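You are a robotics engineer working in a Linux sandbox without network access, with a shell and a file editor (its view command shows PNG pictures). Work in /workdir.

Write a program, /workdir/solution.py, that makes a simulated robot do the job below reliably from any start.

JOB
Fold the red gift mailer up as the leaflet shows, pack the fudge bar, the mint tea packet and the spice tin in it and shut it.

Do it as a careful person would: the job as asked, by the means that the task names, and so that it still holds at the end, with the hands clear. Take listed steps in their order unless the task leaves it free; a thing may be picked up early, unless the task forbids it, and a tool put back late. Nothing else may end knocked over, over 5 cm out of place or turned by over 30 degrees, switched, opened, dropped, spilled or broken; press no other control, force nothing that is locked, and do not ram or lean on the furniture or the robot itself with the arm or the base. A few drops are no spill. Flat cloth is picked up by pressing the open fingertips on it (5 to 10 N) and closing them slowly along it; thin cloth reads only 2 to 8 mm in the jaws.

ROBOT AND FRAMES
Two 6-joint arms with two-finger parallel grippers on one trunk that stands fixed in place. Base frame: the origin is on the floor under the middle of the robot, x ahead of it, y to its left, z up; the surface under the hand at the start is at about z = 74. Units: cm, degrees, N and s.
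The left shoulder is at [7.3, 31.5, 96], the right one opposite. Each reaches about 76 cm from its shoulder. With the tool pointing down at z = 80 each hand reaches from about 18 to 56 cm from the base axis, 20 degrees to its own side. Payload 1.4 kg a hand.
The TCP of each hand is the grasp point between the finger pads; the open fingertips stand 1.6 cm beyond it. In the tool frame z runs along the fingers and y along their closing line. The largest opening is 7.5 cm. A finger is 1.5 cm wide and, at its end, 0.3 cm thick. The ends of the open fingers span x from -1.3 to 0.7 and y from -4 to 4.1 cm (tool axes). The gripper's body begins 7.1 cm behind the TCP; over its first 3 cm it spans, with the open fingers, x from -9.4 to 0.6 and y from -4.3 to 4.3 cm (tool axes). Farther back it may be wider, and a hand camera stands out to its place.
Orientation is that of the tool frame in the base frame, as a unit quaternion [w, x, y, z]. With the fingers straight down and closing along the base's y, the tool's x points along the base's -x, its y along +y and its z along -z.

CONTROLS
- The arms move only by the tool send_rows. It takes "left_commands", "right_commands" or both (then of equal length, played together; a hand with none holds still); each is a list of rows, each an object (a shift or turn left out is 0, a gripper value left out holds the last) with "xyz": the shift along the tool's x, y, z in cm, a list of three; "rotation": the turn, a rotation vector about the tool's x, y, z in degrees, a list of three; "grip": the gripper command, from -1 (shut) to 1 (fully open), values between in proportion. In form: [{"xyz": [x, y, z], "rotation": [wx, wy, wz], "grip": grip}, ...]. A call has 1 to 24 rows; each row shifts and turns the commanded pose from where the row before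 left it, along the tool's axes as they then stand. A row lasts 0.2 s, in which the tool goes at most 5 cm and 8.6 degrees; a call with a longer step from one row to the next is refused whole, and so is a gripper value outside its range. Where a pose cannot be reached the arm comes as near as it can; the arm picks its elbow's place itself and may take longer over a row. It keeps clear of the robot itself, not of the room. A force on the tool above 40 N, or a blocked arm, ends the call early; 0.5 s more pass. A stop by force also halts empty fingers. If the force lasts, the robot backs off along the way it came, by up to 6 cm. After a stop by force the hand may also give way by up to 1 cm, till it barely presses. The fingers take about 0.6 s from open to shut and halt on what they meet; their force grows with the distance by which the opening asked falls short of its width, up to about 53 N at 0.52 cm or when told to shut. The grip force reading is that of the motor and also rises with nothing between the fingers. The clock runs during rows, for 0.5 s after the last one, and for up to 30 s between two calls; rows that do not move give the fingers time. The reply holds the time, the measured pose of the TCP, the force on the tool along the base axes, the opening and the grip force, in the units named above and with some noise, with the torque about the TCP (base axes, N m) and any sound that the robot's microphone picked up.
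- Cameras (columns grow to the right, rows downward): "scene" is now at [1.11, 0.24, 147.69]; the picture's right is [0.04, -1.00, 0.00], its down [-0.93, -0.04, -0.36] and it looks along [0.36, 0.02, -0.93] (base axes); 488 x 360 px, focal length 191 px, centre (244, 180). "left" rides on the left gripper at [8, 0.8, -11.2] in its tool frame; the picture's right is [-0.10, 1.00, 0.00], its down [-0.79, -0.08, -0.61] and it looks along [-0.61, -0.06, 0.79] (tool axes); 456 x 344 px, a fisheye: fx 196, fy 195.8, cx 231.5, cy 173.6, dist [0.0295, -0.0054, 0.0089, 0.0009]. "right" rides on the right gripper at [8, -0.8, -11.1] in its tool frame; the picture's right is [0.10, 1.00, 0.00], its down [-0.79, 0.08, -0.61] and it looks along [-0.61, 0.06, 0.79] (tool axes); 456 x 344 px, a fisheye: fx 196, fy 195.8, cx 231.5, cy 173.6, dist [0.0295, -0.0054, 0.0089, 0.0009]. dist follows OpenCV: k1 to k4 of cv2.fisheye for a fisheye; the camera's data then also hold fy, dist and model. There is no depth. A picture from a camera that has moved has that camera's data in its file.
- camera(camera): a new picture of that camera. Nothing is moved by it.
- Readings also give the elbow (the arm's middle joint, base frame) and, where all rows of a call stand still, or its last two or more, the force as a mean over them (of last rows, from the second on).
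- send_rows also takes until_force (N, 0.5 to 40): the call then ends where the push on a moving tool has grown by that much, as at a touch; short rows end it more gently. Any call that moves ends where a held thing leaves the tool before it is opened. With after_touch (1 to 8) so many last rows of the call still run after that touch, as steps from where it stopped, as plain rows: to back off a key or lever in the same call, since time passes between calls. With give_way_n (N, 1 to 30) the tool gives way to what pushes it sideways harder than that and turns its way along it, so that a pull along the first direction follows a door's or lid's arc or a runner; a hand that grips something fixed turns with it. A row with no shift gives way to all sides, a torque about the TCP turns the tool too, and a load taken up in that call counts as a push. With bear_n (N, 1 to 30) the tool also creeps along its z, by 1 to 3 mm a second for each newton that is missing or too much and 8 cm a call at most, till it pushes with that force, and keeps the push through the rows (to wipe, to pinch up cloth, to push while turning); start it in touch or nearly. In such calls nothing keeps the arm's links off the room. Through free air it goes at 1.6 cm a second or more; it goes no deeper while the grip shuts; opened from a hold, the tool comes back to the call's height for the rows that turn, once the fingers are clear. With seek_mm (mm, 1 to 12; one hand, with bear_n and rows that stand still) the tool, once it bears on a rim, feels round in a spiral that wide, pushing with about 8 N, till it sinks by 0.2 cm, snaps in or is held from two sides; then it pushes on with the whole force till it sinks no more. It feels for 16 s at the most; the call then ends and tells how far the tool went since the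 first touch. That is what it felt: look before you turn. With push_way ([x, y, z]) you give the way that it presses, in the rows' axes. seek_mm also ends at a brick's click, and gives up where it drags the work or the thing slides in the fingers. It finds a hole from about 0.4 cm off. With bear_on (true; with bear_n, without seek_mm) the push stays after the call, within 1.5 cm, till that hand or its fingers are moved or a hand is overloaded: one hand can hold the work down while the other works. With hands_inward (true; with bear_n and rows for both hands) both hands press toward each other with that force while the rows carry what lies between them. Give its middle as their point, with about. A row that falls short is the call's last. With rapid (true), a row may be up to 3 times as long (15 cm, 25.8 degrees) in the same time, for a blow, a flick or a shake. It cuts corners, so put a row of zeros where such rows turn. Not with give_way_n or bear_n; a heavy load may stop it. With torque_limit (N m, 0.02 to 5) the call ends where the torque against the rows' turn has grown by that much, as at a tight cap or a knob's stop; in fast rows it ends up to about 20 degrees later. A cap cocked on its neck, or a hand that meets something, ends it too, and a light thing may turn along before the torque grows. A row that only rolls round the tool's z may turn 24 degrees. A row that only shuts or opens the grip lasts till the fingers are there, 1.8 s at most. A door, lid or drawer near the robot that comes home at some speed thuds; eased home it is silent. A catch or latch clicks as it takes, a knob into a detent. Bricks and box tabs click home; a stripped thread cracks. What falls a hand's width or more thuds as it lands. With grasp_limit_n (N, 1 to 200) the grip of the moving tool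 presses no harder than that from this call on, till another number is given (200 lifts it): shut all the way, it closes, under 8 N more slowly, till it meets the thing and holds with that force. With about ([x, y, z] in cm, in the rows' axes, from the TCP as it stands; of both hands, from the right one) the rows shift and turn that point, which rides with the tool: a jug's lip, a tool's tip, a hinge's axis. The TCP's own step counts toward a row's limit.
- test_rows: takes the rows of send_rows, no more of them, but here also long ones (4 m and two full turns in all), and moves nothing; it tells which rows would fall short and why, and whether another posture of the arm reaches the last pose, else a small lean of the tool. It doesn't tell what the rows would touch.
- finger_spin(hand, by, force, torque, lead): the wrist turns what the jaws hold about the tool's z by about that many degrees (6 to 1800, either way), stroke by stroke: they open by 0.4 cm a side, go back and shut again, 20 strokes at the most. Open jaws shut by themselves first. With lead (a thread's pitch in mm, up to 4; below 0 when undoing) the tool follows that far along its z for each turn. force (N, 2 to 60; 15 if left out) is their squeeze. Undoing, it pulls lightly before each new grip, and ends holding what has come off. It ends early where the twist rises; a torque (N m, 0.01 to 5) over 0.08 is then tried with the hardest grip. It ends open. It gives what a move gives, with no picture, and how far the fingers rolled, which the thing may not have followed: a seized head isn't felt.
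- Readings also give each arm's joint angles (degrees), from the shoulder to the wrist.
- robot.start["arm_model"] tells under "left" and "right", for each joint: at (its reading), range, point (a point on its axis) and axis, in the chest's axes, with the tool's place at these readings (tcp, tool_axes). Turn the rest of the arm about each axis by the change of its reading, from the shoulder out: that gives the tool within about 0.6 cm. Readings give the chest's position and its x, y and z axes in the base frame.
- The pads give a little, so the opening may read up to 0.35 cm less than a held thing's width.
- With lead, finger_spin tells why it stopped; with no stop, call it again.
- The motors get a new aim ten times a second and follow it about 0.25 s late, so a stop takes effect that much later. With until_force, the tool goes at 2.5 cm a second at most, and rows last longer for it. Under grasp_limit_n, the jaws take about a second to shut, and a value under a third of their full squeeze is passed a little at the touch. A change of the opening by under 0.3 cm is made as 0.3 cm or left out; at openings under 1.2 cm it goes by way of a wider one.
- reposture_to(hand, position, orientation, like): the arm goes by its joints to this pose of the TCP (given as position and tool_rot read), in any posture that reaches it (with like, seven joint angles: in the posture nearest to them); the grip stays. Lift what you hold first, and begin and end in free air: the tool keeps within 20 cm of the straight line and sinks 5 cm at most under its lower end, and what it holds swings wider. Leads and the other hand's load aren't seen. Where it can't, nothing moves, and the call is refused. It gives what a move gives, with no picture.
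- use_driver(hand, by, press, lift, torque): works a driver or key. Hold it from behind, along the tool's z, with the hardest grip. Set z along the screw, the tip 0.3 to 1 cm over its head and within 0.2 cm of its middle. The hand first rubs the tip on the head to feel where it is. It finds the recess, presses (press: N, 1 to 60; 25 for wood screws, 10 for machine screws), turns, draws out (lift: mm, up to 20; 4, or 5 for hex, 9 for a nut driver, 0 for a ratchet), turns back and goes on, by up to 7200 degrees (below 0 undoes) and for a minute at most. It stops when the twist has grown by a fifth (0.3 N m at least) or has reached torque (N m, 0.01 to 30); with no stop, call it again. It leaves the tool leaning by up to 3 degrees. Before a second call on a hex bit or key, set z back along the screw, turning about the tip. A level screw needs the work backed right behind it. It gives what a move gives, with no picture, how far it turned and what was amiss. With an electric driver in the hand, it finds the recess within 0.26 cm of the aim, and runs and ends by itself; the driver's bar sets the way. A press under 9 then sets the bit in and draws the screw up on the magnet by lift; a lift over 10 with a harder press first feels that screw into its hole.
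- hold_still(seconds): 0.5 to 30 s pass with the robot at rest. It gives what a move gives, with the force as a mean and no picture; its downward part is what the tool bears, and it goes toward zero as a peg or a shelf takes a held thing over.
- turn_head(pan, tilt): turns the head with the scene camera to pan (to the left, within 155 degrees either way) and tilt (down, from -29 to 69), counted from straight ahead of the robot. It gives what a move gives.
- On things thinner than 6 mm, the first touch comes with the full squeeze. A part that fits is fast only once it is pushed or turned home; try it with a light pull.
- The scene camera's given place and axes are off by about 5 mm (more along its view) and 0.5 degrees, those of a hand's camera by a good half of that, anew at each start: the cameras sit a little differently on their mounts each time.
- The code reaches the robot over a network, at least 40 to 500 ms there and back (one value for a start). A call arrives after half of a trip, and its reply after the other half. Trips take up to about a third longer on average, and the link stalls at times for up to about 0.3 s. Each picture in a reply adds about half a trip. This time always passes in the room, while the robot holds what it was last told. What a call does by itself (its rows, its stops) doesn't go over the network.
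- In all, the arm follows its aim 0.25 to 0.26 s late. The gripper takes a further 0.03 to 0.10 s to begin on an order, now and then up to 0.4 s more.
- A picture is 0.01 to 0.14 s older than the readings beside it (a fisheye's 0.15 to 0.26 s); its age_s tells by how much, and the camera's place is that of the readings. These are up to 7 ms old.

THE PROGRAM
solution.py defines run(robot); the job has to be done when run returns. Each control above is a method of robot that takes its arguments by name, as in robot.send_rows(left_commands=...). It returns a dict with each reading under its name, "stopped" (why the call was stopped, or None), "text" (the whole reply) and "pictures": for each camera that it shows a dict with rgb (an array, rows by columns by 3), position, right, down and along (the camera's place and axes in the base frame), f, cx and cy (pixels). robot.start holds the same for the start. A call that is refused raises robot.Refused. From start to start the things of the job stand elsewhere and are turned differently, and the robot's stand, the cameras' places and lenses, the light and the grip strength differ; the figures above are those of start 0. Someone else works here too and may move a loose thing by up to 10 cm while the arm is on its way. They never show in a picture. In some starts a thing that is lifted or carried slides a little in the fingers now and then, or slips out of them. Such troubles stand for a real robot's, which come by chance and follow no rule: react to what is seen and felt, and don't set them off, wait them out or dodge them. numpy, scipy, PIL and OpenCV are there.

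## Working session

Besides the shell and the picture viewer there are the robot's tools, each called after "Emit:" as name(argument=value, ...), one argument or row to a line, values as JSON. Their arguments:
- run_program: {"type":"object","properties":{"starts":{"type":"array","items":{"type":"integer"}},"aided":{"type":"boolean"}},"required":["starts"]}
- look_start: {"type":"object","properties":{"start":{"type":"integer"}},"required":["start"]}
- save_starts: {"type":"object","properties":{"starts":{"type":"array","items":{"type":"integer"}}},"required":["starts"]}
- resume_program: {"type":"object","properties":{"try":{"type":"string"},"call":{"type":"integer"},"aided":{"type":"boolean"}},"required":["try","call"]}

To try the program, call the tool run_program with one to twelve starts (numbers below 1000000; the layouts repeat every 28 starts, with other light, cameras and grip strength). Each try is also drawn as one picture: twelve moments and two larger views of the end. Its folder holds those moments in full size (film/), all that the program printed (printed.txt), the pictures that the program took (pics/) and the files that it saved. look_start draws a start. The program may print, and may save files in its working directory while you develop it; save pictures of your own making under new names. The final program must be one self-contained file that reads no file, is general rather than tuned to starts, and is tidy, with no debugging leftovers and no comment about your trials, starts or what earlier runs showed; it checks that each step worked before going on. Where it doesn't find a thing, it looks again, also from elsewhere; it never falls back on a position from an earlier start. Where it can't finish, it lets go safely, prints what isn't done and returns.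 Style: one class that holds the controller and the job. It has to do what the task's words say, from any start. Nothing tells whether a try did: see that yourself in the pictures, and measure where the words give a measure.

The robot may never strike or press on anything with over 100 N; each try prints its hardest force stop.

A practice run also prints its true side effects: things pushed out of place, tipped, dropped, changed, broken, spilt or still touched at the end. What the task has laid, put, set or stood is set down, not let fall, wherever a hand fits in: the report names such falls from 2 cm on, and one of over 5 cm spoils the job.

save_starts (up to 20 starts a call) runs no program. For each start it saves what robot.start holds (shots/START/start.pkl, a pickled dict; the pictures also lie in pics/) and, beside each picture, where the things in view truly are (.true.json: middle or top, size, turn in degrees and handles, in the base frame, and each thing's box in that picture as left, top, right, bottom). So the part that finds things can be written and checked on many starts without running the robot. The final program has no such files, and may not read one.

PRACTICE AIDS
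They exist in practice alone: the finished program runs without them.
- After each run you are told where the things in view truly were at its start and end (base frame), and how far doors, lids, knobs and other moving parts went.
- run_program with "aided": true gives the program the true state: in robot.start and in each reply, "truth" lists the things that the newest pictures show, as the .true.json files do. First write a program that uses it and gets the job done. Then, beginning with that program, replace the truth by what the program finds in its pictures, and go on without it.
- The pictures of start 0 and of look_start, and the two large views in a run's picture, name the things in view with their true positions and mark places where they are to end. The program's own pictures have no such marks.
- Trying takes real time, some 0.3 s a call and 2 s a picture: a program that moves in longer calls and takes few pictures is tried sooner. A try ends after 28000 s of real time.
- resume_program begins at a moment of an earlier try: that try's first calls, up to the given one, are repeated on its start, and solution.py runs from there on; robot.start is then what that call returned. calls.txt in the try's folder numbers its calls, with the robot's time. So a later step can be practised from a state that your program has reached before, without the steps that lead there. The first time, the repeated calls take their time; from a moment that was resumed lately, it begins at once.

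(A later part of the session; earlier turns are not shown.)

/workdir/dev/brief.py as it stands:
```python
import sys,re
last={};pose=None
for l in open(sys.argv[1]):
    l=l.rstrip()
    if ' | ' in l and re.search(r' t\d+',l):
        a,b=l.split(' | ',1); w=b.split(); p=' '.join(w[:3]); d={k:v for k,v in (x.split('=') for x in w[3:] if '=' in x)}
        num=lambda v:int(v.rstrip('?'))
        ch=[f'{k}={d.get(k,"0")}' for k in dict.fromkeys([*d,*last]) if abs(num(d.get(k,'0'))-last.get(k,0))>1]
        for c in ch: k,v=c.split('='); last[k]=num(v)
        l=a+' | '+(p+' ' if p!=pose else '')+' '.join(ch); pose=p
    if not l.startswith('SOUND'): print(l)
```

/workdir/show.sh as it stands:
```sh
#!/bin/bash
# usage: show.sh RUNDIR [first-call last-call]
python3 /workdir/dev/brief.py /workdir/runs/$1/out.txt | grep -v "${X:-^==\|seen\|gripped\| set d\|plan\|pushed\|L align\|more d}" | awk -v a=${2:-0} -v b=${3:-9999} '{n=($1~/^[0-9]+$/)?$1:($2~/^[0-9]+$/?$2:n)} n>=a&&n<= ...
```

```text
truly, at the end (base frame, cm): red gift mailer middle [39.9, 0.4, 74.1], turned -90.0 degrees; fudge bar middle [40.3, 3.3, 75.2], turned 179.0 degrees; red gift mailer inside top [40.3, 0.4, 74.3], turned -90.0 degrees; mint tea packet middle [40.1, -2.3, 75.2], turned 0.0 degrees; spice tin middle [40.2, 0.2, 77.0], turned 109.0 degrees; red gift mailer front wall middle [34.3, 0.3, 77.8], turned to 91.0 degrees (shut 90.0, open 0.0); red gift mailer right inner wall middle [39.9, -8.2, 78.0], turned to 99.1 degrees (shut 90.0, open 0.0); red gift mailer right wall top middle [39.9, -8.6, 81.5], turned to 80.3 degrees (shut 90.0, open 0.0); red gift mailer right outer wall middle [39.9, -9.0, 77.8], turned to 89.7 degrees (shut 90.0, open 0.0); red gift mailer back wall middle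 [45.6, 0.4, 77.8], turned to 89.3 degrees (shut 90.0, open 0.0); red gift mailer left inner wall middle [39.8, 9.0, 78.0], turned to 99.4 degrees (shut 90.0, open 0.0); red gift mailer left wall top middle [39.8, 9.4, 81.5], turned to 80.0 degrees (shut 90.0, open 0.0); red gift mailer left outer wall middle [39.8, 9.7, 77.8], turned to 89.7 degrees (shut 90.0, open 0.0); red gift mailer left lid wing middle [47.5, 11.3, 86.5], turned to 12.7 degrees (shut 90.0, open 0.0); red gift mailer lid middle [48.2, 0.5, 86.3], turned to -27.3 degrees (shut 90.0, open 0.0); red gift mailer right lid wing middle [48.5, -10.4, 86.1], turned to -5.8 degrees (shut 90.0, open 0.0)
truly, parts that move: red gift mailer right inner wall turns from 90 (shut) to 0 (open) degrees: 0 at the start, -0.1 to 111 on the way, 99.1 at the end; red gift mailer right wall top turns from 90 (shut) to 0 (open) degrees: 0 at the start, -0.2 to 99.3 on the way, 80.3 at the end; red gift mailer right outer wall turns from 90 (shut) to 0 (open) degrees: -0 at the start, -0.4 to 90.4 on the way, 89.7 at the end; red gift mailer right front ear turns from 90 (shut) to 0 (open) degrees: -0 at the start, -10.2 to 154.1 on the way, 89.5 at the end; red gift mailer right back ear turns from 90 (shut) to 0 (open) degrees: 0 at the start, -71.5 to 151.2 on the way, 89.5 at the end; red gift mailer front wall turns from 90 (shut) to 0 (open) degrees: 0 at the start, -14.1 to 140 on the way, 91 at the end; red gift mailer left front ear turns from 90 (shut) to 0 (open) degrees: -0 at the start, -10.2 to 154.6 on the way, 89.5 at the end; red gift mailer back wall turns from 90 (shut) to 0 (open) degrees: -0 at the start, -0 to 160.4 on the way, 89.3 at the end

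start 7: the program ran to its end; ended at 1091 s after 574 calls; force stops 0; side effects: treats front is still touched; picture: runs/091_start7/film.png
truly, at the start (base frame, cm): red gift mailer middle [37.2, 5.1, 74.1], turned 50.0 degrees; fudge bar middle [31.4, 36.1, 74.9], turned 80.0 degrees; red gift mailer inside top [36.9, 5.3, 74.3], turned 50.0 degrees; mint tea packet middle [58.8, 31.1, 74.9], turned 135.0 degrees; spice tin middle [50.6, -18.1, 74.9], turned 26.0 degrees; red gift mailer left wall top middle [26.2, -7.9, 74.1], turned to 0.0 degrees (shut 90.0, open 0.0); red gift mailer left outer wall middle [28.8, -4.9, 74.1], turned to -0.0 degrees (shut 90.0, open 0.0); red gift mailer left inner wall middle [23.7, -10.9, 74.1], turned to 0.0 degrees (shut 90.0, open 0.0); red gift mailer left back ear middle [22.8, 2.2, 74.1], turned to 0.0 degrees (shut 90.0, open 0.0); red gift mailer left front ear middle [36.8, -9.6, 74.1], turned to -0.0 degrees (shut 90.0, open 0.0); red gift mailer right lid wing middle [30.2, 25.3, 74.1], turned to 0.0 degrees (shut 90.0, open 0.0); red gift mailer right back ear middle [37.6, 19.8, 74.1], turned to 0.0 degrees (shut 90.0, open 0.0); red gift mailer lid middle [23.1, 17.0, 74.1], turned to -0.0 degrees (shut 90.0, open 0.0); red gift mailer back wall middle [30.1, 11.1, 74.1], turned to -0.0 degrees (shut 90.0, open 0.0); red gift mailer left lid wing middle [16.1, 8.6, 74.1], turned to 0.0 degrees (shut 90.0, open 0.0); red gift mailer tuck flap middle [16.4, 22.6, 74.1], turned to -0.0 degrees (shut 90.0, open 0.0)
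truly, at the end (base frame, cm): red gift mailer middle [39.3, -0.1, 74.1], turned -91.0 degrees; fudge bar middle [39.0, 2.6, 75.2], turned -1.0 degrees; red gift mailer inside top [39.7, -0.2, 74.3], turned -91.0 degrees; mint tea packet middle [38.8, -3.1, 75.2], turned 178.0 degrees; spice tin middle [40.0, -0.2, 77.0], turned 7.0 degrees; red gift mailer front wall middle [33.7, -0.1, 77.8], turned to 91.0 degrees (shut 90.0, open 0.0); red gift mailer right inner wall middle [39.2, -8.8, 78.0], turned to 98.4 degrees (shut 90.0, open 0.0); red gift mailer right wall top middle [39.2, -9.2, 81.5], turned to 81.0 degrees (shut 90.0, open 0.0); red gift mailer right outer wall middle [39.2, -9.5, 77.8], turned to 89.7 degrees (shut 90.0, open 0.0); red gift mailer back wall middle [45.0, -0.2, 77.8], turned to 89.3 degrees (shut 90.0, open 0.0); red gift mailer left inner wall middle [39.5, 8.5, 78.0], turned to 98.8 degrees (shut 90.0, open 0.0); red gift mailer left wall top middle [39.5, 8.9, 81.5], turned to 80.5 degrees (shut 90.0, open 0.0); red gift mailer left outer wall middle [39.5, 9.2, 77.8], turned to 89.7 degrees (shut 90.0, open 0.0); red gift mailer left lid wing middle [47.2, 10.6, 86.6], turned to 12.9 degrees (shut 90.0, open 0.0); red gift mailer lid middle [47.6, -0.3, 86.3], turned to -26.8 degrees (shut 90.0, open 0.0); red gift mailer right lid wing middle [47.5, -11.2, 86.2], turned to -3.3 degrees (shut 90.0, open 0.0)
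truly, parts that move: red gift mailer left wall top turns from 90 (shut) to 0 (open) degrees: 0 at the start, -1.1 to 97.6 on the way, 80.5 at the end; red gift mailer left outer wall turns from 90 (shut) to 0 (open) degrees: -0 at the start, -1.6 to 90.6 on the way, 89.7 at the end; red gift mailer left inner wall turns from 90 (shut) to 0 (open) degrees: 0 at the start, -0.9 to 110.1 on the way, 98.8 at the end; red gift mailer left back ear turns from 90 (shut) to 0 (open) degrees: 0 at the start, -41.9 to 158.5 on the way, 89.5 at the end; red gift mailer left front ear turns from 90 (shut) to 0 (open) degrees: -0 at the start, -5.6 to 156.4 on the way, 89.5 at the end; red gift mailer right lid wing turns from 90 (shut) to 0 (open) degrees: 0 at the start, -16.3 to 3.8 on the way, -3.3 at the end; red gift mailer right back ear turns from 90 (shut) to 0 (open) degrees: 0 at the start, -74.2 to 145.3 on the way, 89.5 at the end; red gift mailer lid turns from 90 (shut) to 0 (open) degrees: -0 at the start, -49 to 23.8 on the way, -26.8 at the end

start 9: the program ran to its end; ended at 368 s after 274 calls; force stops 0; side effects: none; picture: runs/091_start9/film.png
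truly, at the start (base frame, cm): red gift mailer middle [44.6, -9.6, 74.1], turned -86.0 degrees; fudge bar middle [38.5, 28.9, 74.9], turned -105.0 degrees; red gift mailer inside top [45.0, -9.6, 74.3], turned -86.0 degrees; mint tea packet middle [47.4, 33.6, 74.9], turned 167.0 degrees; spice tin middle [42.6, -42.5, 74.9], turned 147.0 degrees; red gift mailer right front ear middle [36.2, -21.7, 74.1], turned to -0.0 degrees (shut 90.0, open 0.0); red gift mailer front wall middle [35.3, -10.2, 74.1], turned to 0.0 degrees (shut 90.0, open 0.0); red gift mailer left front ear middle [34.6, 1.3, 74.1], turned to -0.0 degrees (shut 90.0, open 0.0); red gift mailer left inner wall middle [43.1, 11.2, 74.1], turned to 0.0 degrees (shut 90.0, open 0.0); red gift mailer left wall top middle [43.4, 7.3, 74.1], turned to 0.0 degrees (shut 90.0, open 0.0); red gift mailer right outer wall middle [45.5, -22.6, 74.1], turned to -0.0 degrees (shut 90.0, open 0.0); red gift mailer left outer wall middle [43.7, 3.4, 74.1], turned to -0.0 degrees (shut 90.0, open 0.0); red gift mailer right wall top middle [45.7, -26.6, 74.1], turned to 0.0 degrees (shut 90.0, open 0.0); red gift mailer right inner wall middle [46.0, -30.5, 74.1], turned to 0.0 degrees (shut 90.0, open 0.0); red gift mailer right back ear middle [54.5, -20.5, 74.1], turned to 0.0 degrees (shut 90.0, open 0.0); red gift mailer back wall middle [53.9, -9.0, 74.1], turned to -0.0 degrees (shut 90.0, open 0.0)
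truly, at the end (base frame, cm): red gift mailer middle [44.6, -9.6, 74.1], turned -86.0 degrees; fudge bar middle [38.5, 28.9, 74.9], turned -105.0 degrees; red gift mailer inside top [45.0, -9.6, 74.3], turned -86.0 degrees; mint tea packet middle [47.4, 33.6, 74.9], turned 167.0 degrees; spice tin middle [42.6, -42.5, 74.9], turned 147.0 degrees; red gift mailer right inner wall middle [46.0, -30.5, 74.1], turned to 0.0 degrees (shut 90.0, open 0.0); red gift mailer right front ear middle [36.2, -21.7, 74.1], turned to -0.0 degrees (shut 90.0, open 0.0); red gift mailer right wall top middle [45.7, -26.6, 74.1], turned to 0.0 degrees (shut 90.0, open 0.0); red gift mailer right outer wall middle [45.5, -22.6, 74.1], turned to -0.0 degrees (shut 90.0, open 0.0); red gift mailer left inner wall middle [43.1, 11.2, 74.1], turned to 0.0 degrees (shut 90.0, open 0.0); red gift mailer front wall middle [35.3, -10.2, 74.1], turned to 0.0 degrees (shut 90.0, open 0.0); red gift mailer left wall top middle [43.4, 7.3, 74.1], turned to 0.0 degrees (shut 90.0, open 0.0); red gift mailer right back ear middle [54.5, -20.5, 74.1], turned to 0.0 degrees (shut 90.0, open 0.0)
truly, parts that move: red gift mailer right front ear turns from 90 (shut) to 0 (open) degrees: -0 at the start, -0 to -0 on the way, -0 at the end; red gift mailer front wall turns from 90 (shut) to 0 (open) degrees: 0 at the start, 0 to 0 on the way, 0 at the end; red gift mailer left front ear turns from 90 (shut) to 0 (open) degrees: -0 at the start, -0 to -0 on the way, -0 at the end; red gift mailer left inner wall turns from 90 (shut) to 0 (open) degrees: 0 at the start, 0 to 0 on the way, 0 at the end; red gift mailer left wall top turns from 90 (shut) to 0 (open) degrees: 0 at the start, 0 to 0 on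 the way, 0 at the end; red gift mailer right outer wall turns from 90 (shut) to 0 (open) degrees: -0 at the start, -0 to -0 on the way, -0 at the end; red gift mailer left outer wall turns from 90 (shut) to 0 (open) degrees: -0 at the start, -0 to -0 on the way, -0 at the end; red gift mailer right wall top turns from 90 (shut) to 0 (open) degrees: 0 at the start, 0 to 0 on the way, 0 at the end

start 10: the program ran to its end; ended at 1103 s after 589 calls; force stops 0; side effects: none; picture: runs/091_start10/film.png
truly, at the start (base frame, cm): red gift mailer middle [48.2, 1.4, 74.1], turned -3.0 degrees; fudge bar middle [48.0, 46.8, 74.9], turned -93.0 degrees; red gift mailer inside top [48.2, 1.8, 74.3], turned -3.0 degrees; mint tea packet middle [30.1, 43.9, 74.9], turned -156.0 degrees; spice tin middle [48.5, -20.3, 74.9], turned 95.0 degrees; red gift mailer left lid wing middle [38.2, 20.3, 74.1], turned to 0.0 degrees (shut 90.0, open 0.0); red gift mailer tuck flap middle [49.5, 28.6, 74.1], turned to -0.0 degrees (shut 90.0, open 0.0); red gift mailer lid middle [49.1, 19.9, 74.1], turned to -0.0 degrees (shut 90.0, open 0.0); red gift mailer left back ear middle [37.1, 11.2, 74.1], turned to 0.0 degrees (shut 90.0, open 0.0); red gift mailer back wall middle [48.6, 10.7, 74.1], turned to -0.0 degrees (shut 90.0, open 0.0); red gift mailer left wall top middle [31.2, 2.3, 74.1], turned to 0.0 degrees (shut 90.0, open 0.0); red gift mailer left outer wall middle [35.2, 2.1, 74.1], turned to -0.0 degrees (shut 90.0, open 0.0); red gift mailer left inner wall middle [27.3, 2.5, 74.1], turned to 0.0 degrees (shut 90.0, open 0.0); red gift mailer right lid wing middle [60.0, 19.3, 74.1], turned to 0.0 degrees (shut 90.0, open 0.0); red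 gift mailer right back ear middle [60.1, 10.0, 74.1], turned to 0.0 degrees (shut 90.0, open 0.0); red gift mailer left front ear middle [36.2, -7.1, 74.1], turned to -0.0 degrees (shut 90.0, open 0.0)
truly, at the end (base frame, cm): red gift mailer middle [38.3, 0.3, 74.1], turned -91.0 degrees; red gift mailer right wall top middle [38.2, -8.7, 81.5], turned to 80.1 degrees (shut 90.0, open 0.0); red gift mailer left wall top middle [38.4, 9.3, 81.5], turned to 80.5 degrees (shut 90.0, open 0.0); red gift mailer right outer wall middle [38.2, -9.0, 77.8], turned to 89.7 degrees (shut 90.0, open 0.0); red gift mailer right inner wall middle [38.2, -8.3, 78.0], turned to 99.2 degrees (shut 90.0, open 0.0); red gift mailer left outer wall middle [38.4, 9.7, 77.8], turned to 89.7 degrees (shut 90.0, open 0.0); red gift mailer right lid wing middle [38.4, -7.4, 78.6], turned to 101.2 degrees (shut 90.0, open 0.0); red gift mailer left inner wall middle [38.4, 9.0, 78.0], turned to 98.9 degrees (shut 90.0, open 0.0); red gift mailer left lid wing middle [38.6, 8.4, 78.5], turned to 93.3 degrees (shut 90.0, open 0.0)
truly, parts that move: red gift mailer left lid wing turns from 90 (shut) to 0 (open) degrees: 0 at the start, -19.9 to 159.4 on the way, 93.3 at the end; red gift mailer tuck flap turns from 90 (shut) to 0 (open) degrees: -0 at the start, -0 to 123.3 on the way, 88.2 at the end; red gift mailer lid turns from 90 (shut) to 0 (open) degrees: -0 at the start, -49.5 to 91.5 on the way, 91.5 at the end; red gift mailer left back ear turns from 90 (shut) to 0 (open) degrees: 0 at the start, -76.8 to 153.2 on the way, 89.5 at the end; red gift mailer back wall turns from 90 (shut) to 0 (open) degrees: -0 at the start, -0 to 161.9 on the way, 90.9 at the end; red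 gift mailer left wall top turns from 90 (shut) to 0 (open) degrees: 0 at the start, -0.2 to 98 on the way, 80.5 at the end; red gift mailer left outer wall turns from 90 (shut) to 0 (open) degrees: -0 at the start, -0 to 90.4 on the way, 89.7 at the end; red gift mailer left inner wall turns from 90 (shut) to 0 (open) degrees: 0 at the start, 0 to 108.6 on the way, 98.9 at the end

start 13: the program ran to its end; ended at 993 s after 557 calls; force stops 0; side effects: treats front is still touched; picture: runs/091_start13/film.png
truly, at the start (base frame, cm): red gift mailer middle [43.7, 0.6, 74.1], turned -97.0 degrees; fudge bar middle [65.7, 34.7, 74.9], turned -103.0 degrees; red gift mailer inside top [44.1, 0.5, 74.3], turned -97.0 degrees; mint tea packet middle [52.9, 32.2, 74.9], turned 35.0 degrees; spice tin middle [55.1, -17.4, 74.9], turned -122.0 degrees; red gift mailer right front ear middle [33.2, -9.7, 74.1], turned to -0.0 degrees (shut 90.0, open 0.0); red gift mailer front wall middle [34.5, 1.7, 74.1], turned to -0.0 degrees (shut 90.0, open 0.0); red gift mailer right outer wall middle [42.2, -12.3, 74.1], turned to -0.0 degrees (shut 90.0, open 0.0); red gift mailer right wall top middle [41.7, -16.3, 74.1], turned to 0.0 degrees (shut 90.0, open 0.0); red gift mailer right inner wall middle [41.2, -20.2, 74.1], turned to 0.0 degrees (shut 90.0, open 0.0); red gift mailer left front ear middle [36.1, 13.1, 74.1], turned to -0.0 degrees (shut 90.0, open 0.0); red gift mailer right back ear middle [51.4, -12.0, 74.1], turned to 0.0 degrees (shut 90.0, open 0.0); red gift mailer back wall middle [53.0, -0.6, 74.1], turned to -0.0 degrees (shut 90.0, open 0.0); red gift mailer left outer wall middle [45.3, 13.5, 74.1], turned to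 -0.0 degrees (shut 90.0, open 0.0); red gift mailer left wall top middle [45.8, 17.4, 74.1], turned to 0.0 degrees (shut 90.0, open 0.0); red gift mailer left back ear middle [54.2, 10.9, 74.1], turned to 0.0 degrees (shut 90.0, open 0.0)
truly, at the end (base frame, cm): red gift mailer middle [38.6, 0.2, 74.1], turned -90.0 degrees; fudge bar middle [38.7, 3.3, 75.2], turned 179.0 degrees; red gift mailer inside top [39.0, 0.2, 74.3], turned -90.0 degrees; mint tea packet middle [39.1, -2.5, 75.2], turned 0.0 degrees; spice tin middle [39.5, 0.1, 77.0], turned -131.0 degrees; red gift mailer front wall middle [33.0, 0.2, 77.8], turned to 91.1 degrees (shut 90.0, open 0.0); red gift mailer right inner wall middle [38.6, -8.4, 78.0], turned to 99.0 degrees (shut 90.0, open 0.0); red gift mailer right outer wall middle [38.6, -9.1, 77.8], turned to 89.7 degrees (shut 90.0, open 0.0); red gift mailer right wall top middle [38.6, -8.8, 81.5], turned to 80.3 degrees (shut 90.0, open 0.0); red gift mailer back wall middle [44.2, 0.2, 77.8], turned to 89.3 degrees (shut 90.0, open 0.0); red gift mailer left inner wall middle [38.5, 8.8, 78.0], turned to 98.8 degrees (shut 90.0, open 0.0); red gift mailer left wall top middle [38.5, 9.2, 81.5], turned to 80.6 degrees (shut 90.0, open 0.0); red gift mailer left outer wall middle [38.5, 9.6, 77.8], turned to 89.7 degrees (shut 90.0, open 0.0); red gift mailer left lid wing middle [46.2, 11.1, 86.6], turned to 13.0 degrees (shut 90.0, open 0.0); red gift mailer lid middle [46.8, 0.3, 86.3], turned to -26.7 degrees (shut 90.0, open 0.0); red gift mailer right lid wing middle [46.9, -10.7, 86.3], turned to -0.7 degrees (shut 90.0, open 0.0)
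truly, parts that move: red gift mailer right front ear turns from 90 (shut) to 0 (open) degrees: -0 at the start, -9.1 to 158.2 on the way, 89.5 at the end; red gift mailer front wall turns from 90 (shut) to 0 (open) degrees: -0 at the start, -0 to 139.5 on the way, 91.1 at the end; red gift mailer right outer wall turns from 90 (shut) to 0 (open) degrees: -0 at the start, -1.6 to 90.6 on the way, 89.7 at the end; red gift mailer right wall top turns from 90 (shut) to 0 (open) degrees: 0 at the start, -0.3 to 95.5 on the way, 80.3 at the end; red gift mailer right inner wall turns from 90 (shut) to 0 (open) degrees: 0 at the start, -0.2 to 110.4 on the way, 99 at the end; red gift mailer left front ear turns from 90 (shut) to 0 (open) degrees: -0 at the start, -9.1 to 158.2 on the way, 89.5 at the end; red gift mailer right back ear turns from 90 (shut) to 0 (open) degrees: 0 at the start, -42.4 to 153.9 on the way, 89.5 at the end; red gift mailer back wall turns from 90 (shut) to 0 (open) degrees: -0 at the start, -0 to 161.5 on the way, 89.3 at the end

start 22: the program ran to its end; ended at 957 s after 530 calls; force stops 0; side effects: treats front is still touched; picture: runs/091_start22/film.png
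truly, at the start (base frame, cm): red gift mailer middle [35.8, 8.1, 74.1], turned -74.0 degrees; fudge bar middle [63.1, 30.7, 74.9], turned -159.0 degrees; red gift mailer inside top [36.2, 8.2, 74.3], turned -74.0 degrees; mint tea packet middle [53.6, 45.8, 74.9], turned 141.0 degrees; spice tin middle [51.3, -27.8, 74.9], turned -23.0 degrees; red gift mailer left wall top middle [31.1, 24.4, 74.1], turned to 0.0 degrees (shut 90.0, open 0.0); red gift mailer left outer wall middle [32.2, 20.6, 74.1], turned to -0.0 degrees (shut 90.0, open 0.0); red gift mailer right front ear middle [30.2, -5.5, 74.1], turned to -0.0 degrees (shut 90.0, open 0.0); red gift mailer left inner wall middle [30.0, 28.2, 74.1], turned to 0.0 degrees (shut 90.0, open 0.0); red gift mailer front wall middle [26.9, 5.5, 74.1], turned to -0.0 degrees (shut 90.0, open 0.0); red gift mailer left back ear middle [41.4, 21.7, 74.1], turned to 0.0 degrees (shut 90.0, open 0.0); red gift mailer left front ear middle [23.8, 16.6, 74.1], turned to -0.0 degrees (shut 90.0, open 0.0); red gift mailer right outer wall middle [39.4, -4.4, 74.1], turned to -0.0 degrees (shut 90.0, open 0.0); red gift mailer right wall top middle [40.5, -8.2, 74.1], turned to 0.0 degrees (shut 90.0, open 0.0); red gift mailer right inner wall middle [41.6, -12.0, 74.1], turned to 0.0 degrees (shut 90.0, open 0.0); red gift mailer back wall middle [44.7, 10.7, 74.1], turned to -0.0 degrees (shut 90.0, open 0.0)
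truly, at the end (base frame, cm): red gift mailer middle [37.8, 1.0, 74.1], turned -89.0 degrees; fudge bar middle [37.6, 3.9, 75.2], turned 180.0 degrees; red gift mailer inside top [38.2, 1.0, 74.3], turned -89.0 degrees; mint tea packet middle [37.4, -1.8, 75.2], turned -180.0 degrees; spice tin middle [38.3, 1.0, 77.0], turned -19.0 degrees; red gift mailer front wall middle [32.2, 0.9, 77.8], turned to 91.1 degrees (shut 90.0, open 0.0); red gift mailer right inner wall middle [37.9, -7.6, 78.0], turned to 99.1 degrees (shut 90.0, open 0.0); red gift mailer right outer wall middle [37.9, -8.3, 77.8], turned to 89.7 degrees (shut 90.0, open 0.0); red gift mailer right wall top middle [37.9, -8.0, 81.5], turned to 80.3 degrees (shut 90.0, open 0.0); red gift mailer back wall middle [43.5, 1.1, 77.8], turned to 89.3 degrees (shut 90.0, open 0.0); red gift mailer left inner wall middle [37.7, 9.7, 78.0], turned to 98.3 degrees (shut 90.0, open 0.0); red gift mailer left wall top middle [37.6, 10.0, 81.5], turned to 81.1 degrees (shut 90.0, open 0.0); red gift mailer left outer wall middle [37.6, 10.4, 77.8], turned to 89.7 degrees (shut 90.0, open 0.0); red gift mailer left lid wing middle [45.3, 12.0, 86.6], turned to 13.5 degrees (shut 90.0, open 0.0); red gift mailer lid middle [46.0, 1.1, 86.3], turned to -26.7 degrees (shut 90.0, open 0.0); red gift mailer right lid wing middle [46.2, -9.8, 86.3], turned to -0.4 degrees (shut 90.0, open 0.0)
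truly, parts that move: red gift mailer left wall top turns from 90 (shut) to 0 (open) degrees: 0 at the start, -1.1 to 97.7 on the way, 81.1 at the end; red gift mailer left outer wall turns from 90 (shut) to 0 (open) degrees: -0 at the start, -0 to 90.4 on the way, 89.7 at the end; red gift mailer right front ear turns from 90 (shut) to 0 (open) degrees: -0 at the start, -10.7 to 158.4 on the way, 89.5 at the end; red gift mailer left inner wall turns from 90 (shut) to 0 (open) degrees: 0 at the start, -0.1 to 110.7 on the way, 98.3 at the end; red gift mailer front wall turns from 90 (shut) to 0 (open) degrees: -0 at the start, -0 to 140.3 on the way, 91.1 at the end; red gift mailer left back ear turns from 90 (shut) to 0 (open) degrees: 0 at the start, -76.4 to 151.6 on the way, 89.5 at the end; red gift mailer left front ear turns from 90 (shut) to 0 (open) degrees: -0 at the start, -10.7 to 154.2 on the way, 89.5 at the end; red gift mailer right outer wall turns from 90 (shut) to 0 (open) degrees: -0 at the start, -1.7 to 91.2 on the way, 89.7 at the end

start 27: the program ran to its end; ended at 982 s after 560 calls; force stops 0; side effects: none; picture: runs/091_start27/film.png
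truly, at the start (base frame, cm): red gift mailer middle [37.8, 0.0, 74.1], turned 23.0 degrees; fudge bar middle [29.5, 40.1, 74.9], turned 15.0 degrees; red gift mailer inside top [37.7, 0.4, 74.3], turned 23.0 degrees; mint tea packet middle [45.8, 42.3, 74.9], turned 136.0 degrees; spice tin middle [27.8, -31.1, 74.9], turned 37.0 degrees; red gift mailer left outer wall middle [25.9, -5.1, 74.1], turned to -0.0 degrees (shut 90.0, open 0.0); red gift mailer tuck flap middle [27.0, 25.0, 74.1], turned to -0.0 degrees (shut 90.0, open 0.0); red gift mailer left wall top middle [22.2, -6.7, 74.1], turned to 0.0 degrees (shut 90.0, open 0.0); red gift mailer left back ear middle [23.6, 3.9, 74.1], turned to 0.0 degrees (shut 90.0, open 0.0); red gift mailer lid middle [30.5, 17.0, 74.1], turned to -0.0 degrees (shut 90.0, open 0.0); red gift mailer left inner wall middle [18.6, -8.3, 74.1], turned to 0.0 degrees (shut 90.0, open 0.0); red gift mailer left front ear middle [30.9, -12.9, 74.1], turned to -0.0 degrees (shut 90.0, open 0.0); red gift mailer right lid wing middle [40.5, 21.3, 74.1], turned to 0.0 degrees (shut 90.0, open 0.0); red gift mailer back wall middle [34.1, 8.6, 74.1], turned to -0.0 degrees (shut 90.0, open 0.0); red gift mailer front wall middle [41.5, -8.5, 74.1], turned to 0.0 degrees (shut 90.0, open 0.0); red gift mailer left lid wing middle [20.5, 12.6, 74.1], turned to 0.0 degrees (shut 90.0, open 0.0)
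truly, at the end (base frame, cm): red gift mailer middle [39.9, -0.2, 74.1], turned -89.0 degrees; red gift mailer right wall top middle [40.1, -9.2, 81.5], turned to 80.4 degrees (shut 90.0, open 0.0); red gift mailer left wall top middle [39.7, 8.8, 81.5], turned to 81.7 degrees (shut 90.0, open 0.0); red gift mailer right outer wall middle [40.1, -9.5, 77.8], turned to 89.7 degrees (shut 90.0, open 0.0); red gift mailer right inner wall middle [40.1, -8.8, 78.0], turned to 99.0 degrees (shut 90.0, open 0.0); red gift mailer left outer wall middle [39.7, 9.2, 77.8], turned to 89.7 degrees (shut 90.0, open 0.0); red gift mailer right lid wing middle [40.3, -7.9, 78.5], turned to 99.7 degrees (shut 90.0, open 0.0); red gift mailer left inner wall middle [39.8, 8.5, 78.0], turned to 97.7 degrees (shut 90.0, open 0.0); red gift mailer left lid wing middle [40.0, 7.6, 78.5], turned to 99.6 degrees (shut 90.0, open 0.0)
truly, parts that move: red gift mailer left outer wall turns from 90 (shut) to 0 (open) degrees: -0 at the start, -0 to 90.4 on the way, 89.7 at the end; red gift mailer tuck flap turns from 90 (shut) to 0 (open) degrees: -0 at the start, -0.3 to 123.3 on the way, 88.2 at the end; red gift mailer left wall top turns from 90 (shut) to 0 (open) degrees: 0 at the start, -1 to 99.1 on the way, 81.7 at the end; red gift mailer left back ear turns from 90 (shut) to 0 (open) degrees: 0 at the start, -76.7 to 155.3 on the way, 89.6 at the end; red gift mailer lid turns from 90 (shut) to 0 (open) degrees: -0 at the start, -48.9 to 91.5 on the way, 91.5 at the end; red gift mailer left inner wall turns from 90 (shut) to 0 (open) degrees: 0 at the start, -0.8 to 107.4 on the way, 97.7 at the end; red gift mailer left front ear turns from 90 (shut) to 0 (open) degrees: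 -0 at the start, -8.4 to 159.4 on the way, 89.6 at the end; red gift mailer right lid wing turns from 90 (shut) to 0 (open) degrees: 0 at the start, 0 to 170.5 on the way, 99.7 at the end
```

```bash
cd /workdir; for s in 0 1 2 3 5 6 7 9 10 13 22 27; do echo "#$s $(grep -c '>>' runs/091_start$s/out.txt) steps: $(grep -o 'TROUBLE.\{0,50\}\|^STOP.*' runs/091_start$s/out.txt | cut -c1-100 | sort | uniq -c | tr '\n' ';')"; done; ./show.sh 091_start0 505 | cut -c1-130 | tail -14;  ./show.sh 091_start3 | tail -5; X=zzz ./show.sh 091_start5 36 75| cut -c1-130; X=zzz ./show.sh 091_start9 36 62| cut -c1-130
```

```text
#0 22 steps: 
#1 22 steps: 
#2 25 steps:       1 STOP 400 stopped in row 5 (left hand): the force on the tool passed i [-1.4, -2.7, -0.7] [0.5, 0.1, ;      1 TROUBLE stopped in row 5 (left hand): the force on the to;
#3 5 steps:       3 TROUBLE left hand out of reach, approached as far as the ;
#5 5 steps:       1 STOP 58 stopped in row 4 (left hand): the held thing left the tool;  [0.5, 0.0, -0.6] [0.3, 0.0, -0.;      3 TROUBLE the fudge bar cannot be moved aside | 42.3,-3.7,7;
#6 24 steps: 
#7 22 steps: 
#9 5 steps:       3 TROUBLE the fudge bar cannot be moved aside | 44.6,-9.6,7;
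#10 21 steps:       1 STOP 580 stopped in row 3 (right hand): the held thing left the tool; [0.7, -0.5, 0.1] [-0.5, 0.3, 0;
#13 24 steps: 
#22 23 steps: 
#27 21 steps:       1 STOP 550 stopped in row 1 (right hand): the held thing left the tool; [-0.1, 0.1, 0.1] [0.5, -0.8, 1;
509 L take_front<fold_wing [-0.3,-0.1,-1.0] | 39.8,1.3,74.1 -90 t0 
509 front held 0.24 d 3.8,-5.7,4.2 at 3.7,-5.6,4.0 F 0,0,17 | 
512 over d -3.5,7.8,13.2 at -3.8,8.2,13.0 F -4,-5,5 | 39.8,1.4,74.1 -90 t0 lid=-29 lw=0
518 L fold_wing<step2 [-0.3,-0.3,-0.7] | lid=-26 flap=73? lw=13
518 >> the left wing is not folded | 
521 over d -3.5,7.9,13.2 at -3.7,8.1,12.8 F -3,-4,2 | lid=-29 flap=71 lw=0
527 L fold_wing<step2 [-0.3,-0.3,-0.7] | lid=-26 flap=74? lw=11
527 >> the left wing is not folded | 
530 over d -3.5,7.9,13.2 at -3.7,8.0,12.8 F -2,-5,4 | lid=-29 flap=71 lw=0
536 L fold_wing<step2 [-0.3,-0.3,-0.8 lid-4] | lid=-26 flap=73? lw=11
536 >> the left wing is not folded | 
ABORT the left wing is not folded
87 TROUBLE left hand out of reach, approached as far as the arm can: row 1 (row 1: the arm would meet the robot's body; short by 1.4 cm and 0.0 degree
NOTE 88 left hand out of reach, approached as far as the arm can row 1 (row 1: the arm would meet the robot's body; short by 0.4 cm and 1.0 degrees)
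93 L insist<insist [] | 
93 >> the front wall is not up | 
ABORT the front wall is not up
36 calibrated 0.98 | 
bias [-0.71  0.72  0.94] edge [24.25 -0.02] place (np.complex128(39+0j), np.float64(-1.5707963267948966))
36 >> the front wall is not up | 
== 036 call 36 t=48.4
50 fudge bar [ 46.6  35.6 101.8] seen [45.9 35.8 99.6] 0.64 (0, 28) | 
53 fudge bar [45.9 35.8 99.6] seen [46.2 34.6 97.5] 0.51 (0, 28) | 
57 gripped 4.25 2.7 -0.1 d -33.3,18.0,0.3 at -33.2,17.7,0.3 F 1,1,-0 | 
STOP 58 stopped in row 4 (left hand): the held thing left the tool;  [0.5, 0.0, -0.6] [0.3, 0.0, -0.4]
58 stopped in row 4 (left hand): the held thing left the tool; the commanded pose is now the measured one | 
58 set d -33.6,18.2,3.6 at -33.6,18.2,3.6 F 0,0,-1 | 
68 fudge bar [46.6 35.4 93.2] seen [ 41.4  52.8 101.8] 0.61 (0, 28) | 
36 calibrated 0.99 | 
bias [1.52 1.55 1.85] edge [31.25 -0.03] place (np.complex128(42+0j), np.float64(-1.710422666954443))
36 >> the front wall is not up | 
== 036 call 36 t=54.1
49 fudge bar [39.  30.3 76.1] seen [39.6 32.2 76.1] 0.59 (0, 28) | 
52 fudge bar [39.6 32.2 76.1] seen None 0.41 (0, 28) | 
61 fudge bar [39.  30.3 76.1] seen [39.6 32.4 76.1] 0.58 (0, 28) | 
```

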